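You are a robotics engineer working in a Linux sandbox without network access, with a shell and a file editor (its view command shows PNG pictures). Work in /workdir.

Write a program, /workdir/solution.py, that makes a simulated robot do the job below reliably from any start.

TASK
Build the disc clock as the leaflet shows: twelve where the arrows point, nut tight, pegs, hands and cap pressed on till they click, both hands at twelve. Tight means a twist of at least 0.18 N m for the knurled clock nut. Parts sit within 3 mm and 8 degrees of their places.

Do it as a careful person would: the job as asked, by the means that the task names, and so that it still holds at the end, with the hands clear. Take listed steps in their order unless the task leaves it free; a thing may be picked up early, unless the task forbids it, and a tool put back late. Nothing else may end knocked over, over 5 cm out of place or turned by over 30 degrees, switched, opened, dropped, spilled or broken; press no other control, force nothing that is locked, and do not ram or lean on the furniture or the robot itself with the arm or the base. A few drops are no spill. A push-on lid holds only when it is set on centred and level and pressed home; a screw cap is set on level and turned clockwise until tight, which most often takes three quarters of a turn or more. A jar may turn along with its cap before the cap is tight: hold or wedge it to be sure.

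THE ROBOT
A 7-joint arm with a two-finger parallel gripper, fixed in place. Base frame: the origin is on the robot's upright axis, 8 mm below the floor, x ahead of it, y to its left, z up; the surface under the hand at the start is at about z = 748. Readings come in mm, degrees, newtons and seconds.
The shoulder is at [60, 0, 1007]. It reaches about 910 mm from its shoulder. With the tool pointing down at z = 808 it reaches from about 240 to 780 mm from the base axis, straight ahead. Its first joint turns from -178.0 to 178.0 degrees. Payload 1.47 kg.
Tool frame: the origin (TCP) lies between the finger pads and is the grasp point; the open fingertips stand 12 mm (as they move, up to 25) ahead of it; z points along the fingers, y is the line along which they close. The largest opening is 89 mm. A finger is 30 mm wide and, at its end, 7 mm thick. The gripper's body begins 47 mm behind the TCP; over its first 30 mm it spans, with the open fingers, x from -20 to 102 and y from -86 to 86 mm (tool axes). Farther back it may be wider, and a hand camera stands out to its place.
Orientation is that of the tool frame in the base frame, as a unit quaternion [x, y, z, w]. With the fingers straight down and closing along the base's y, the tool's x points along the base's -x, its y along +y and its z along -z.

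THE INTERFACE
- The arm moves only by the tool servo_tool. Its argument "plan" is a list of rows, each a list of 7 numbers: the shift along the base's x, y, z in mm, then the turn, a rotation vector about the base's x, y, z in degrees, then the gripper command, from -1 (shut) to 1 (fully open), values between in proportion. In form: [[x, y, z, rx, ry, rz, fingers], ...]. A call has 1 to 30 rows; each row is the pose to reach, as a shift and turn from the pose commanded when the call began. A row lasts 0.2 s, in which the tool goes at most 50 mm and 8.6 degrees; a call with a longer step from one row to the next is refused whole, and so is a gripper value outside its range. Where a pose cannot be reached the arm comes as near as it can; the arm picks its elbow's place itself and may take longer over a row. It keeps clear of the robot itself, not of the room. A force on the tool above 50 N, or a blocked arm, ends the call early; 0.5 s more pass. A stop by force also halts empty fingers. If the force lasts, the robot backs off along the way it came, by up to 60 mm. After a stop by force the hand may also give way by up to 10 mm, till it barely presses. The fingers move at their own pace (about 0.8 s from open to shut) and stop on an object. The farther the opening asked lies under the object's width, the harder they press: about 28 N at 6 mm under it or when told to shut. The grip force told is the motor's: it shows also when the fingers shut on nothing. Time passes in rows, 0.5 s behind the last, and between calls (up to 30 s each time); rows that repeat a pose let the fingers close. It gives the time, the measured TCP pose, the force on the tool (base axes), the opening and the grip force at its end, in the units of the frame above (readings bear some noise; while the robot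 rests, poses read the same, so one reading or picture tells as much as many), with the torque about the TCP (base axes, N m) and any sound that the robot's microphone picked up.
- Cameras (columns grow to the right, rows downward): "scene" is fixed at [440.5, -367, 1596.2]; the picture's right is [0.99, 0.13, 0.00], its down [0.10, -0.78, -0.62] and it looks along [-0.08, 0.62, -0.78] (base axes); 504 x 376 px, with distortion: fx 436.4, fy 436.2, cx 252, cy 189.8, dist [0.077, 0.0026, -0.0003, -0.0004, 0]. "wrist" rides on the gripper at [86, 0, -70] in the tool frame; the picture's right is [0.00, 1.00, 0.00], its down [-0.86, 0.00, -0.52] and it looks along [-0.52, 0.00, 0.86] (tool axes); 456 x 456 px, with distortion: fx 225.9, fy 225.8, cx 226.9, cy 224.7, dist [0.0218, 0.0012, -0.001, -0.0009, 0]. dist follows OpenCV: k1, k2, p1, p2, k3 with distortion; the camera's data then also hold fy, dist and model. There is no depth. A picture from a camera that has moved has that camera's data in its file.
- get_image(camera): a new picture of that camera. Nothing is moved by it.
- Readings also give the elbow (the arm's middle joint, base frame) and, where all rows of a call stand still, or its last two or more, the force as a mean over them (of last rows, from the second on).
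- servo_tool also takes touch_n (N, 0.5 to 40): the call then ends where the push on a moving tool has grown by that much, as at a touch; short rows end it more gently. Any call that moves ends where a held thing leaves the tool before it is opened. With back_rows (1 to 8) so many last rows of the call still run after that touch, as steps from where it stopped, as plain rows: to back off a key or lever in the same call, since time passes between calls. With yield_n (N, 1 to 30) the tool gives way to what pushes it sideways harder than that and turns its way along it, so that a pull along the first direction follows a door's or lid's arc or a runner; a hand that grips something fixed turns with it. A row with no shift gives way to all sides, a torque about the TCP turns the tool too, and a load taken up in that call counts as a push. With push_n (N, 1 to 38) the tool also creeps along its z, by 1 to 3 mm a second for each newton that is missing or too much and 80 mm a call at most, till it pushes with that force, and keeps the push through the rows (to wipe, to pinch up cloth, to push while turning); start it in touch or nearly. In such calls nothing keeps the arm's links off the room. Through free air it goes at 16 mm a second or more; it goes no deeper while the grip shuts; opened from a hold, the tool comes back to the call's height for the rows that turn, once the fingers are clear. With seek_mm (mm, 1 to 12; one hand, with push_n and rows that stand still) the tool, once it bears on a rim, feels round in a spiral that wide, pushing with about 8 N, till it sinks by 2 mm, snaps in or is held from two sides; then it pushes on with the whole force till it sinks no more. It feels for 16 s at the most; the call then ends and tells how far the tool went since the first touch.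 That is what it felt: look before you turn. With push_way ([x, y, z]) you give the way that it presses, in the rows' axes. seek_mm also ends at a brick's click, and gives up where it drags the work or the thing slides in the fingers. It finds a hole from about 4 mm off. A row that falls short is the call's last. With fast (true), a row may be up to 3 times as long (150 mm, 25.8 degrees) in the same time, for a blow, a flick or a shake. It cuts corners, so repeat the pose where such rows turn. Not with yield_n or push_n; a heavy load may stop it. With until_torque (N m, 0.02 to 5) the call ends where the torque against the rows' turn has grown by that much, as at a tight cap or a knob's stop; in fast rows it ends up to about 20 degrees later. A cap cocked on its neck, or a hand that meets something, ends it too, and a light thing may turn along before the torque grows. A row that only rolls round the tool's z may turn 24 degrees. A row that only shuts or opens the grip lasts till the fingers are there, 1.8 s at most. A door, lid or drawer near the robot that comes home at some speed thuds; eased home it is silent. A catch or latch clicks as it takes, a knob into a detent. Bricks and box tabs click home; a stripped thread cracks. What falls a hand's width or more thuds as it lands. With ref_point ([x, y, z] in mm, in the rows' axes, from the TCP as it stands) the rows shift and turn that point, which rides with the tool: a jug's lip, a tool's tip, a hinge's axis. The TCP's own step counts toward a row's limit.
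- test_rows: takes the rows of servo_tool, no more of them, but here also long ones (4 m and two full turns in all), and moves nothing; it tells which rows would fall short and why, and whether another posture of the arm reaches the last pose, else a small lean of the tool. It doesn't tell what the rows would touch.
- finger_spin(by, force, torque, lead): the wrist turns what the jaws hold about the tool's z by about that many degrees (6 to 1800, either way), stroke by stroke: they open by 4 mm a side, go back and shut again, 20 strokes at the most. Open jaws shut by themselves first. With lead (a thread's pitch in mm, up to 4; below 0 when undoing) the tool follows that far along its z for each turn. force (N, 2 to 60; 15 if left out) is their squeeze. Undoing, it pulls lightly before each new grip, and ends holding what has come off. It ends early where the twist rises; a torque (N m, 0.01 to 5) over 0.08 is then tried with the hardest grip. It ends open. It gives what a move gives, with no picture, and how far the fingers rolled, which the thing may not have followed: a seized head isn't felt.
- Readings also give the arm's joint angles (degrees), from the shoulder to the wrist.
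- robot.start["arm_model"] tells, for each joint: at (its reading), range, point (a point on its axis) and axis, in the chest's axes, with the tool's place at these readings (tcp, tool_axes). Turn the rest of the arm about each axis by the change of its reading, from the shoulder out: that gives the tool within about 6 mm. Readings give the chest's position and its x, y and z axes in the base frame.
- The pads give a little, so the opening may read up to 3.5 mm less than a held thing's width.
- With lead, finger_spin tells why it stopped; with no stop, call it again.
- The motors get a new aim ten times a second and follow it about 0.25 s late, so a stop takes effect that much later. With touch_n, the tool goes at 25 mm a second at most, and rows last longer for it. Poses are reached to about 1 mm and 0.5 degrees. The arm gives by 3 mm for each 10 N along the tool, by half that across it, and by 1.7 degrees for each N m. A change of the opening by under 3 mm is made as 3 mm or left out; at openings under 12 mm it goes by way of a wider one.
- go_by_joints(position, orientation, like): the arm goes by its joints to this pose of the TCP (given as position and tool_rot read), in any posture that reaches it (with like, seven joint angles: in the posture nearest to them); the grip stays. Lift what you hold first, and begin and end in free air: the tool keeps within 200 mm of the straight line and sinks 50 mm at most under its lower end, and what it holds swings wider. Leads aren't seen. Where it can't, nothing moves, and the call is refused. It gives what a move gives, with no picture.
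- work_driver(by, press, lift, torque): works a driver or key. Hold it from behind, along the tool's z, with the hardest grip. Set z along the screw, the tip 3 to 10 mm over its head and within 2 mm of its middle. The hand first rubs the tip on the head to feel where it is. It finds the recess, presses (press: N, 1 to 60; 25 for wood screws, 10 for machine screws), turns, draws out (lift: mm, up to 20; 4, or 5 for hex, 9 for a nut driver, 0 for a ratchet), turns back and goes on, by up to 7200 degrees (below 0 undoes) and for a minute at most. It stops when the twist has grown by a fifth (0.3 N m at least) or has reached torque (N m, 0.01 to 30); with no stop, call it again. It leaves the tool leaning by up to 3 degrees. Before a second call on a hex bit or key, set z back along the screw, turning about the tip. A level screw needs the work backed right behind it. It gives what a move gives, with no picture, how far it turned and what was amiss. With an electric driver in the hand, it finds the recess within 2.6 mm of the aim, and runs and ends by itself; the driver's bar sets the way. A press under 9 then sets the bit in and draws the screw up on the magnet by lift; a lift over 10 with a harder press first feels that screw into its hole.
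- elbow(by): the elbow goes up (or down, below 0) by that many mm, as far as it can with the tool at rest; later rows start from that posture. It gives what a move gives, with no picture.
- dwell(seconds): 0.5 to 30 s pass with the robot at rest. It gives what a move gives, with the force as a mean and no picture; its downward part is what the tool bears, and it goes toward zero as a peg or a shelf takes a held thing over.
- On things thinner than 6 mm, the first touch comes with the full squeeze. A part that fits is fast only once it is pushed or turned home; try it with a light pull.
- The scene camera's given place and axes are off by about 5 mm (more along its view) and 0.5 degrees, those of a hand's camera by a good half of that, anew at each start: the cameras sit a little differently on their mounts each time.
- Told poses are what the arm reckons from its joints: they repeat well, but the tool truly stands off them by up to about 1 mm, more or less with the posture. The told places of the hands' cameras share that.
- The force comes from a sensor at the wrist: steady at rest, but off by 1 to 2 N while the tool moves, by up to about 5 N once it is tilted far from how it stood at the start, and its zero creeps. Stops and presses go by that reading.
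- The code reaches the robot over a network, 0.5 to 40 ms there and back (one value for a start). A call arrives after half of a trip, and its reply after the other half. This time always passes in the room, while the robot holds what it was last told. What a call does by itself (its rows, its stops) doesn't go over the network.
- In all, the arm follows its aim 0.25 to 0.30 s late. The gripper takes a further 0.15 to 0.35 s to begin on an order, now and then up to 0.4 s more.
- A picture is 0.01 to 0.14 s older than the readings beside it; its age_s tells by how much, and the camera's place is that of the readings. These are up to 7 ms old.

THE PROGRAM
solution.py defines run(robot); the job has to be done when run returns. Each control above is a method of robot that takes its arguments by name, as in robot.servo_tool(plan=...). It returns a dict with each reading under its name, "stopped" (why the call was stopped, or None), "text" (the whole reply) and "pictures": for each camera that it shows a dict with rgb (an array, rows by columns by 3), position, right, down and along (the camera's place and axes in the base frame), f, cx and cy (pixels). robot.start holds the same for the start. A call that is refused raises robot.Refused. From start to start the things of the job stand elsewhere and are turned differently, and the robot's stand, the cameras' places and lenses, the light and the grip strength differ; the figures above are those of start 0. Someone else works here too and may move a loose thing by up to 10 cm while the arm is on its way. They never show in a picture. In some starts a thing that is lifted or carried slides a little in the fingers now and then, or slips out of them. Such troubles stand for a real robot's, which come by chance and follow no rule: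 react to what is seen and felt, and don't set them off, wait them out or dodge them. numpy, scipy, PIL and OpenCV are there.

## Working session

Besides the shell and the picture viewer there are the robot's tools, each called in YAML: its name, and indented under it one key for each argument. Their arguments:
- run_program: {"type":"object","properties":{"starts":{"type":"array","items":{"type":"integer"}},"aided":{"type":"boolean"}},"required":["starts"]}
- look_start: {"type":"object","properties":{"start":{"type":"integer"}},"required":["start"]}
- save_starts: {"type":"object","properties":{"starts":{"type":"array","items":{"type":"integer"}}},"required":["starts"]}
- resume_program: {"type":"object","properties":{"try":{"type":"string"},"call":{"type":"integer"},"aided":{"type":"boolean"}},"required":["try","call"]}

Start 0 reads:
time: 0.0
position: [251.3, 397.2, 1062.6]
tool_rot: [0.0, 1.0, 0.0, 0.0]
wrist_force: [0.0, 0.0, 0.0]
wrist_torque: [0.0, 0.0, 0.0]
width: 88.8
gripper_force: 0.1
joint angles: [63.2, -7.5, 1.0, 109.5, 0.2, 78.1, -115.9]
elbow: [64.9, 12.8, 1303.9]
chest position: [0.1, -0.0, 1006.9]
chest axes: [[1.0, 0.0, 0.0], [0.0, 1.0, 0.0], [0.0, 0.0, 1.0]]
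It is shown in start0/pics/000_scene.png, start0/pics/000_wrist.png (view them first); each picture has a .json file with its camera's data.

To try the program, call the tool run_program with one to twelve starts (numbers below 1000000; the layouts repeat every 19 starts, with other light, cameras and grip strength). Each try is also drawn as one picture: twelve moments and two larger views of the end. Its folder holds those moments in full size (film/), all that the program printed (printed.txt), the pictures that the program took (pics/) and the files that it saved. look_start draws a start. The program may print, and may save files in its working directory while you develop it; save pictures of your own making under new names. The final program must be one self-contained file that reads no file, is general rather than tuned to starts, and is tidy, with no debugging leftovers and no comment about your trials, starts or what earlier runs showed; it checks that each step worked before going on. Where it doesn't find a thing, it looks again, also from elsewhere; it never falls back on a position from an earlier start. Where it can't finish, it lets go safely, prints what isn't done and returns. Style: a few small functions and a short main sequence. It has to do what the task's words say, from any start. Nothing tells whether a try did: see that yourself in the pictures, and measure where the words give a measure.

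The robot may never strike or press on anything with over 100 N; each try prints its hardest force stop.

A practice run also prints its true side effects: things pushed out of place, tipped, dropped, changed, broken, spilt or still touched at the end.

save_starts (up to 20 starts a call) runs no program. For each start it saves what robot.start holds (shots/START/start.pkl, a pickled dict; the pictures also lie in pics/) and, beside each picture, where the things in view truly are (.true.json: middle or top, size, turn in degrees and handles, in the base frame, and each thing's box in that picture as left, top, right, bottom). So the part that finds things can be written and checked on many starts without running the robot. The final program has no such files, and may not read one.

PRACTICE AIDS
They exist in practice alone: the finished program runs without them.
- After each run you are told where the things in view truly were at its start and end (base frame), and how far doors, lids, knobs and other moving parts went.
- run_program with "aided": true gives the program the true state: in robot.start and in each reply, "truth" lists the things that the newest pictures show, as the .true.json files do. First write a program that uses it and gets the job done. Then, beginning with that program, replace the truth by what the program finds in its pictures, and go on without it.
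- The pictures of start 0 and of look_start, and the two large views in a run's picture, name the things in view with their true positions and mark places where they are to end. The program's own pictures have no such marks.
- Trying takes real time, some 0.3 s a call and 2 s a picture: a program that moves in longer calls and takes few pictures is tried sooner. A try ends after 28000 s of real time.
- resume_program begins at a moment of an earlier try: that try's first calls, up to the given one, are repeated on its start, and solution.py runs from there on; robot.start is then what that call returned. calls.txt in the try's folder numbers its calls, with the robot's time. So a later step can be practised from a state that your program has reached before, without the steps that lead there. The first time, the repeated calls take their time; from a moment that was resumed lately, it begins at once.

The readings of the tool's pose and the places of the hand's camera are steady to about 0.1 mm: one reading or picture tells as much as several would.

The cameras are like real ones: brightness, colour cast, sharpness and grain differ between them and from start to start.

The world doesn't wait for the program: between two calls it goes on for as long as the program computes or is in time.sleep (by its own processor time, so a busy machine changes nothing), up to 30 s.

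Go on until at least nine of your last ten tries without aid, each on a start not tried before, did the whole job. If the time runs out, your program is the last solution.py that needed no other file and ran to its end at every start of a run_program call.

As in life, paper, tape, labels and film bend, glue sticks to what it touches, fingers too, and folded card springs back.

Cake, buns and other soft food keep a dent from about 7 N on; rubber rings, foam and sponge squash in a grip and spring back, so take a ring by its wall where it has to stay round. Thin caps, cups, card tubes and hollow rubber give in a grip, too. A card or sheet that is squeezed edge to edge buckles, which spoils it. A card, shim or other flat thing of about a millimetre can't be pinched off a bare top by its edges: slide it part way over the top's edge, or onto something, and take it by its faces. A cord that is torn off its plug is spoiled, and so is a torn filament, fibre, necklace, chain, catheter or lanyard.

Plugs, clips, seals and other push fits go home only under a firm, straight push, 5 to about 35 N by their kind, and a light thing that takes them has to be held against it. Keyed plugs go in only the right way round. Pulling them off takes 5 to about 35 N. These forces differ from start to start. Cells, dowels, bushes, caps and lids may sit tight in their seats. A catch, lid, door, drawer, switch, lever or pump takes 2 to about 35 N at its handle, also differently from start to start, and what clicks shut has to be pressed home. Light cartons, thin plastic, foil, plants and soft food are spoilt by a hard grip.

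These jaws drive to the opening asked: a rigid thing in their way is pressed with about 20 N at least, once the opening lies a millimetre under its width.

```bash
cd /workdir; ls -laR . | head -50; cat start0/pics/*.json; nproc; python3 -c "import cv2,scipy,numpy;print(cv2.__version__,scipy.__version__,numpy.__version__)"
```

```text
.:
total 16
drwxr-xr-x  4 agent agent 4096 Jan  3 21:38 .
drwxr-xr-x 22 root  root  4096 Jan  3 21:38 ..
drwxr-xr-x  2 agent agent 4096 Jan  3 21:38 pics
drwxr-xr-x  3 agent agent 4096 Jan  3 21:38 start0

./pics:
total 8
drwxr-xr-x 2 agent agent 4096 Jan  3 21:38 .
drwxr-xr-x 4 agent agent 4096 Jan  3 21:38 ..

./start0:
total 12
drwxr-xr-x 3 agent agent 4096 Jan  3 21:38 .
drwxr-xr-x 4 agent agent 4096 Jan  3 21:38 ..
drwxr-xr-x 2 agent agent 4096 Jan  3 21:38 pics

./start0/pics:
total 620
drwxr-xr-x 2 agent agent   4096 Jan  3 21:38 .
drwxr-xr-x 3 agent agent   4096 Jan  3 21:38 ..
-rw-r--r-- 1 agent agent    274 Jan  1  1970 000_scene.json
-rw-r--r-- 1 agent agent 323087 Jan  1  1970 000_scene.png
-rw-r--r-- 1 agent agent    268 Jan  1  1970 000_wrist.json
-rw-r--r-- 1 agent agent 292612 Jan  1  1970 000_wrist.png
{"position": [440.5, -367.0, 1596.2], "right": [0.9917, 0.1283, 0.0], "down": [0.1004, -0.7762, -0.6224], "along": [-0.0798, 0.6172, -0.7827], "f": 436.4, "cx": 252.0, "cy": 189.8, "fy": 436.2, "dist": [0.077, 0.0026, -0.0003, -0.0004, 0], "model": "radial", "age_s": 0.039}{"position": [165.1, 396.4, 1132.9], "right": [-0.0009, 1.0, -0.0004], "down": [0.8559, 0.001, 0.5171], "along": [0.5171, 0.0, -0.8559], "f": 225.9, "cx": 226.9, "cy": 224.7, "fy": 225.8, "dist": [0.0218, 0.0012, -0.001, -0.0009, 0], "model": "radial", "age_s": 0.032}2
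4.12.0 1.16.1 2.3.5
```

View /workdir/start0/pics/000_scene.png

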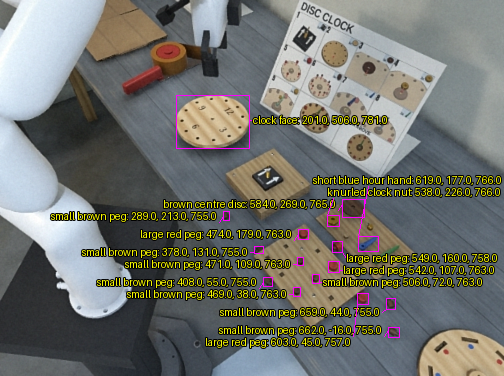

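View /workdir/start0/pics/000_wrist.png

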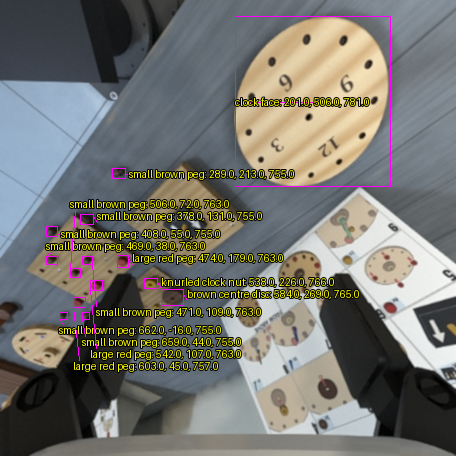

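save_starts:
  starts: [0,1,2,3,4,5,6,7,8,9,10,11,12,13,14,15,16,17,18,19]

```text
shots/0: start.pkl, pics/000_scene.true.json, pics/000_wrist.true.json
shots/1: start.pkl, pics/000_scene.true.json, pics/000_wrist.true.json
shots/2: start.pkl, pics/000_scene.true.json, pics/000_wrist.true.json
shots/3: start.pkl, pics/000_scene.true.json, pics/000_wrist.true.json
shots/4: start.pkl, pics/000_scene.true.json, pics/000_wrist.true.json
shots/5: start.pkl, pics/000_scene.true.json, pics/000_wrist.true.json
shots/6: start.pkl, pics/000_scene.true.json, pics/000_wrist.true.json
shots/7: start.pkl, pics/000_scene.true.json, pics/000_wrist.true.json
shots/8: start.pkl, pics/000_scene.true.json, pics/000_wrist.true.json
shots/9: start.pkl, pics/000_scene.true.json, pics/000_wrist.true.json
shots/10: start.pkl, pics/000_scene.true.json, pics/000_wrist.true.json
shots/11: start.pkl, pics/000_scene.true.json, pics/000_wrist.true.json
shots/12: start.pkl, pics/000_scene.true.json, pics/000_wrist.true.json
shots/13: start.pkl, pics/000_scene.true.json, pics/000_wrist.true.json
shots/14: start.pkl, pics/000_scene.true.json, pics/000_wrist.true.json
shots/15: start.pkl, pics/000_scene.true.json, pics/000_wrist.true.json
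shots/16: start.pkl, pics/000_scene.true.json, pics/000_wrist.true.json
shots/17: start.pkl, pics/000_scene.true.json, pics/000_wrist.true.json
shots/18: start.pkl, pics/000_scene.true.json, pics/000_wrist.true.json
shots/19: start.pkl, pics/000_scene.true.json, pics/000_wrist.true.json
```

look_start:
  start: 0

```text
time: 0.0
position: [251.3, 397.2, 1062.6]
tool_rot: [0.0, 1.0, 0.0, 0.0]
wrist_force: [0.0, 0.0, 0.0]
wrist_torque: [0.0, 0.0, 0.0]
width: 88.8
gripper_force: 0.1
joint angles: [63.2, -7.5, 1.0, 109.5, 0.2, 78.1, -115.9]
elbow: [64.9, 12.8, 1303.9]
chest position: [0.1, -0.0, 1006.9]
chest axes: [[1.0, 0.0, 0.0], [0.0, 1.0, 0.0], [0.0, 0.0, 1.0]]
pictures: runs/002_start0/pics/000_scene.png, runs/002_start0/pics/000_wrist.png
```

```bash
cd /workdir; ls -R shots/0; cat shots/0/pics/000_scene.true.json; echo; cat shots/0/pics/000_wrist.true.json; python3 -c "
import pickle
d=pickle.load(open('shots/0/start.pkl','rb'))
for k,v in d.items():
    if k=='pictures':
        for c,p in v.items(): print(c,{a:(b.shape if a=='rgb' else b) for a,b in p.items()})
    else: print(k,v)
"
```

```text
shots/0:
pics
start.pkl

shots/0/pics:
000_scene.json
000_scene.png
000_scene.true.json
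000_wrist.json
000_wrist.png
000_wrist.true.json
{"time_s": 0.0, "things": [{"name": "clock face", "centre": [201.0, 506.0, 781.0], "size": [200.0, 200.0, 15.0], "yaw": -47.0, "tilt": 0, "foot_top_z": [773.0, 788.0], "box": [176, 95, 249, 148]}, {"name": "brown centre disc", "centre": [584.0, 269.0, 765.0], "size": [50.0, 50.0, 6.0], "yaw": -47.0, "tilt": 0, "foot_top_z": [762.0, 768.0], "box": [342, 199, 364, 217]}, {"name": "small brown peg", "centre": [289.0, 213.0, 755.0], "size": [14.0, 14.0, 18.0], "yaw": -179.0, "tilt": 90, "foot_top_z": [748.0, 762.0], "box": [223, 211, 229, 220]}, {"name": "small brown peg", "centre": [408.0, 55.0, 755.0], "size": [14.0, 14.0, 18.0], "yaw": -122.0, "tilt": 90, "foot_top_z": [748.0, 762.0], "box": [263, 277, 272, 286]}, {"name": "small brown peg", "centre": [469.0, 38.0, 763.0], "size": [14.0, 14.0, 18.0], "yaw": -47.0, "tilt": 0, "foot_top_z": [754.0, 772.0], "box": [293, 287, 300, 296]}, {"name": "small brown peg", "centre": [662.0, -16.0, 755.0], "size": [14.0, 14.0, 18.0], "yaw": -26.0, "tilt": 90, "foot_top_z": [748.0, 762.0], "box": [388, 327, 399, 337]}, {"name": "small brown peg", "centre": [378.0, 131.0, 755.0], "size": [14.0, 14.0, 18.0], "yaw": 135.0, "tilt": 90, "foot_top_z": [747.0, 763.0], "box": [254, 246, 263, 253]}, {"name": "small brown peg", "centre": [471.0, 109.0, 763.0], "size": [14.0, 14.0, 18.0], "yaw": -47.0, "tilt": 0, "foot_top_z": [754.0, 772.0], "box": [297, 257, 303, 265]}, {"name": "small brown peg", "centre": [506.0, 72.0, 763.0], "size": [14.0, 14.0, 18.0], "yaw": -47.0, "tilt": 0, "foot_top_z": [754.0, 772.0], "box": [312, 274, 319, 283]}, {"name": "small brown peg", "centre": [659.0, 44.0, 755.0], "size": [14.0, 14.0, 18.0], "yaw": 107.0, "tilt": 90, "foot_top_z": [748.0, 762.0], "box": [386, 298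, 395, 309]}, {"name": "large red peg", "centre": [474.0, 179.0, 763.0], "size": [20.0, 20.0, 18.0], "yaw": -47.0, "tilt": 0, "foot_top_z": [754.0, 772.0], "box": [298, 229, 308, 239]}, {"name": "large red peg", "centre": [549.0, 160.0, 758.0], "size": [20.0, 20.0, 18.0], "yaw": -48.0, "tilt": 90, "foot_top_z": [746.0, 770.0], "box": [332, 241, 342, 252]}, {"name": "large red peg", "centre": [542.0, 107.0, 763.0], "size": [20.0, 20.0, 18.0], "yaw": -47.0, "tilt": 0, "foot_top_z": [754.0, 772.0], "box": [328, 261, 339, 272]}, {"name": "large red peg", "centre": [603.0, 45.0, 757.0], "size": [20.0, 20.0, 18.0], "yaw": -176.0, "tilt": 0, "foot_top_z": [748.0, 767.0], "box": [357, 293, 368, 304]}, {"name": "knurled clock nut", "centre": [538.0, 226.0, 766.0], "size": [26.0, 26.0, 8.0], "yaw": -47.0, "tilt": 0, "foot_top_z": [762.0, 770.0], "box": [327, 215, 339, 226]}, {"name": "short blue hour hand", "centre": [619.0, 177.0, 766.0], "size": [16.0, 56.0, 7.0], "yaw": -47.0, "tilt": 0, "foot_top_z": [762.0, 769.0], "box": [358, 236, 378, 251]}]}
{"time_s": 0.0, "things": [{"name": "clock face", "centre": [201.0, 506.0, 781.0], "size": [200.0, 200.0, 15.0], "yaw": -47.0, "tilt": 0, "foot_top_z": [773.0, 788.0], "box": [235, 16, 390, 186]}, {"name": "brown centre disc", "centre": [584.0, 269.0, 765.0], "size": [50.0, 50.0, 6.0], "yaw": -47.0, "tilt": 0, "foot_top_z": [762.0, 768.0], "box": [161, 289, 183, 305]}, {"name": "small brown peg", "centre": [289.0, 213.0, 755.0], "size": [14.0, 14.0, 18.0], "yaw": -179.0, "tilt": 90, "foot_top_z": [748.0, 762.0], "box": [112, 168, 125, 178]}, {"name": "small brown peg", "centre": [408.0, 55.0, 755.0], "size": [14.0, 14.0, 18.0], "yaw": -122.0, "tilt": 90, "foot_top_z": [748.0, 762.0], "box": [46, 226, 57, 236]}, {"name": "small brown peg",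 "centre": [469.0, 38.0, 763.0], "size": [14.0, 14.0, 18.0], "yaw": -47.0, "tilt": 0, "foot_top_z": [754.0, 772.0], "box": [46, 256, 57, 264]}, {"name": "small brown peg", "centre": [662.0, -16.0, 755.0], "size": [14.0, 14.0, 18.0], "yaw": -26.0, "tilt": 90, "foot_top_z": [748.0, 762.0], "box": [59, 312, 67, 319]}, {"name": "small brown peg", "centre": [378.0, 131.0, 755.0], "size": [14.0, 14.0, 18.0], "yaw": 135.0, "tilt": 90, "foot_top_z": [747.0, 763.0], "box": [80, 214, 93, 224]}, {"name": "small brown peg", "centre": [471.0, 109.0, 763.0], "size": [14.0, 14.0, 18.0], "yaw": -47.0, "tilt": 0, "foot_top_z": [754.0, 772.0], "box": [82, 256, 92, 264]}, {"name": "small brown peg", "centre": [506.0, 72.0, 763.0], "size": [14.0, 14.0, 18.0], "yaw": -47.0, "tilt": 0, "foot_top_z": [754.0, 772.0], "box": [70, 268, 80, 277]}, {"name": "small brown peg", "centre": [659.0, 44.0, 755.0], "size": [14.0, 14.0, 18.0], "yaw": 107.0, "tilt": 90, "foot_top_z": [748.0, 762.0], "box": [82, 312, 89, 319]}, {"name": "large red peg", "centre": [474.0, 179.0, 763.0], "size": [20.0, 20.0, 18.0], "yaw": -47.0, "tilt": 0, "foot_top_z": [754.0, 772.0], "box": [117, 255, 128, 267]}, {"name": "large red peg", "centre": [549.0, 160.0, 758.0], "size": [20.0, 20.0, 18.0], "yaw": -48.0, "tilt": 90, "foot_top_z": [746.0, 770.0]}, {"name": "large red peg", "centre": [542.0, 107.0, 763.0], "size": [20.0, 20.0, 18.0], "yaw": -47.0, "tilt": 0, "foot_top_z": [754.0, 772.0], "box": [90, 280, 102, 290]}, {"name": "large red peg", "centre": [603.0, 45.0, 757.0], "size": [20.0, 20.0, 18.0], "yaw": -176.0, "tilt": 0, "foot_top_z": [748.0, 767.0], "box": [73, 297, 85, 307]}, {"name": "knurled clock nut", "centre": [538.0, 226.0, 766.0], "size": [26.0, 26.0, 8.0], "yaw": -47.0, "tilt": 0, "foot_top_z": [762.0, 770.0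], "box": [144, 278, 157, 288]}, {"name": "short blue hour hand", "centre": [619.0, 177.0, 766.0], "size": [16.0, 56.0, 7.0], "yaw": -47.0, "tilt": 0, "foot_top_z": [762.0, 769.0]}]}stopped None
text time: 0.0
position: [251.3, 397.2, 1062.6]
tool_rot: [0.0, 1.0, 0.0, 0.0]
wrist_force: [0.0, 0.0, 0.0]
wrist_torque: [0.0, 0.0, 0.0]
width: 88.8
gripper_force: 0.1
joint angles: [63.2, -7.5, 1.0, 109.5, 0.2, 78.1, -115.9]
elbow: [64.9, 12.8, 1303.9]
chest position: [0.1, -0.0, 1006.9]
chest axes: [[1.0, 0.0, 0.0], [0.0, 1.0, 0.0], [0.0, 0.0, 1.0]]
time 0.0
position [251.3, 397.2, 1062.6]
tool_rot [0.0, 1.0, 0.0, 0.0]
wrist_force [0.0, 0.0, 0.0]
wrist_torque [0.0, 0.0, 0.0]
width 88.8
gripper_force 0.1
joint angles [63.2, -7.5, 1.0, 109.5, 0.2, 78.1, -115.9]
elbow [64.9, 12.8, 1303.9]
chest position [0.1, -0.0, 1006.9]
chest axes [[1.0, 0.0, 0.0], [0.0, 1.0, 0.0], [0.0, 0.0, 1.0]]
scene {'position': array([ 440.5, -367. , 1596.2]), 'right': array([0.9917, 0.1283, 0.    ]), 'down': array([ 0.1004, -0.7762, -0.6224]), 'along': array([-0.0798,  0.6172, -0.7827]), 'f': 436.4, 'cx': 252.0, 'cy': 189.8, 'fy': 436.2, 'dist': array([ 0.077 ,  0.0026, -0.0003, -0.0004,  0.    ]), 'model': 'radial', 'age_s': 0.039, 'rgb': (376, 504, 3)}
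wrist {'position': array([ 165.1,  396.4, 1132.9]), 'right': array([-9.e-04,  1.e+00, -4.e-04]), 'down': array([0.8559, 0.001 , 0.5171]), 'along': array([ 0.5171,  0.    , -0.8559]), 'f': 225.9, 'cx': 226.9, 'cy': 224.7, 'fy': 225.8, 'dist': array([ 0.0218,  0.0012, -0.001 , -0.0009,  0.    ]), 'model': 'radial', 'age_s': 0.032, 'rgb': (456, 456, 3)}
arm_model {'at': [63.23, -7.54, 0.98, 109.45, 0.15, 78.12, -115.85], 'range': [[-175.0, 175.0], [-116.0, 118.0], [-175.0, 175.0], [-3.0, 181.0], [-175.0, 175.0], [-95.0, 178.0], [-175.0, 175.0]], 'point': [[60.0, 0.0, 0.0], [60.0, 0.0, 0.0], [42.7, -34.3, 290.5], [65.3, 12.5, 297.4], [218.1, 328.6, 302.5], [218.1, 328.6, 302.5], [251.2, 397.0, 205.5]], 'axis': [[0.0, 0.0, 1.0], [-0.8928, 0.4504, 0.0], [-0.0591, -0.1172, 0.9913], [-0.9003, 0.4352, -0.0022], [0.4263, 0.8807, -0.2064], [-0.9001, 0.4357, 0.0004], [-0.0006, -0.0003, -1.0]], 'slides': [False, False, False, False, False, False, False], 'tcp': [251.1, 397.0, 55.7], 'tool_axes': [[-1.0, -0.0004, 0.0006], [-0.0004, 1.0, -0.0003], [-0.0006, -0.0003, -1.0]]}
```

```bash
cd /workdir; mkdir -p v; python3 -c "
import cv2,numpy as np
for c in ['scene','wrist']:
    im=cv2.imread(f'shots/0/pics/000_{c}.png'); cv2.imwrite(f'v/{c}.png',cv2.resize(im,None,fx=3,fy=3,interpolation=cv2.INTER_CUBIC))
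for k in range(2):
    ims=[cv2.imread(f'shots/{min(19,i)}/pics/000_scene.png') for i in range(k*12,k*12+12)]
    print([i.shape for i in ims])
    cv2.imwrite(f'v/all{k}.png',np.vstack([np.hstack(ims[i*3:i*3+3]) for i in range(4)]))
"
```

```text
[(376, 504, 3), (376, 504, 3), (376, 504, 3), (376, 504, 3), (376, 504, 3), (376, 504, 3), (376, 504, 3), (376, 504, 3), (376, 504, 3), (376, 504, 3), (376, 504, 3), (376, 504, 3)]
[(376, 504, 3), (376, 504, 3), (376, 504, 3), (376, 504, 3), (376, 504, 3), (376, 504, 3), (376, 504, 3), (376, 504, 3), (376, 504, 3), (376, 504, 3), (376, 504, 3), (376, 504, 3)]
```

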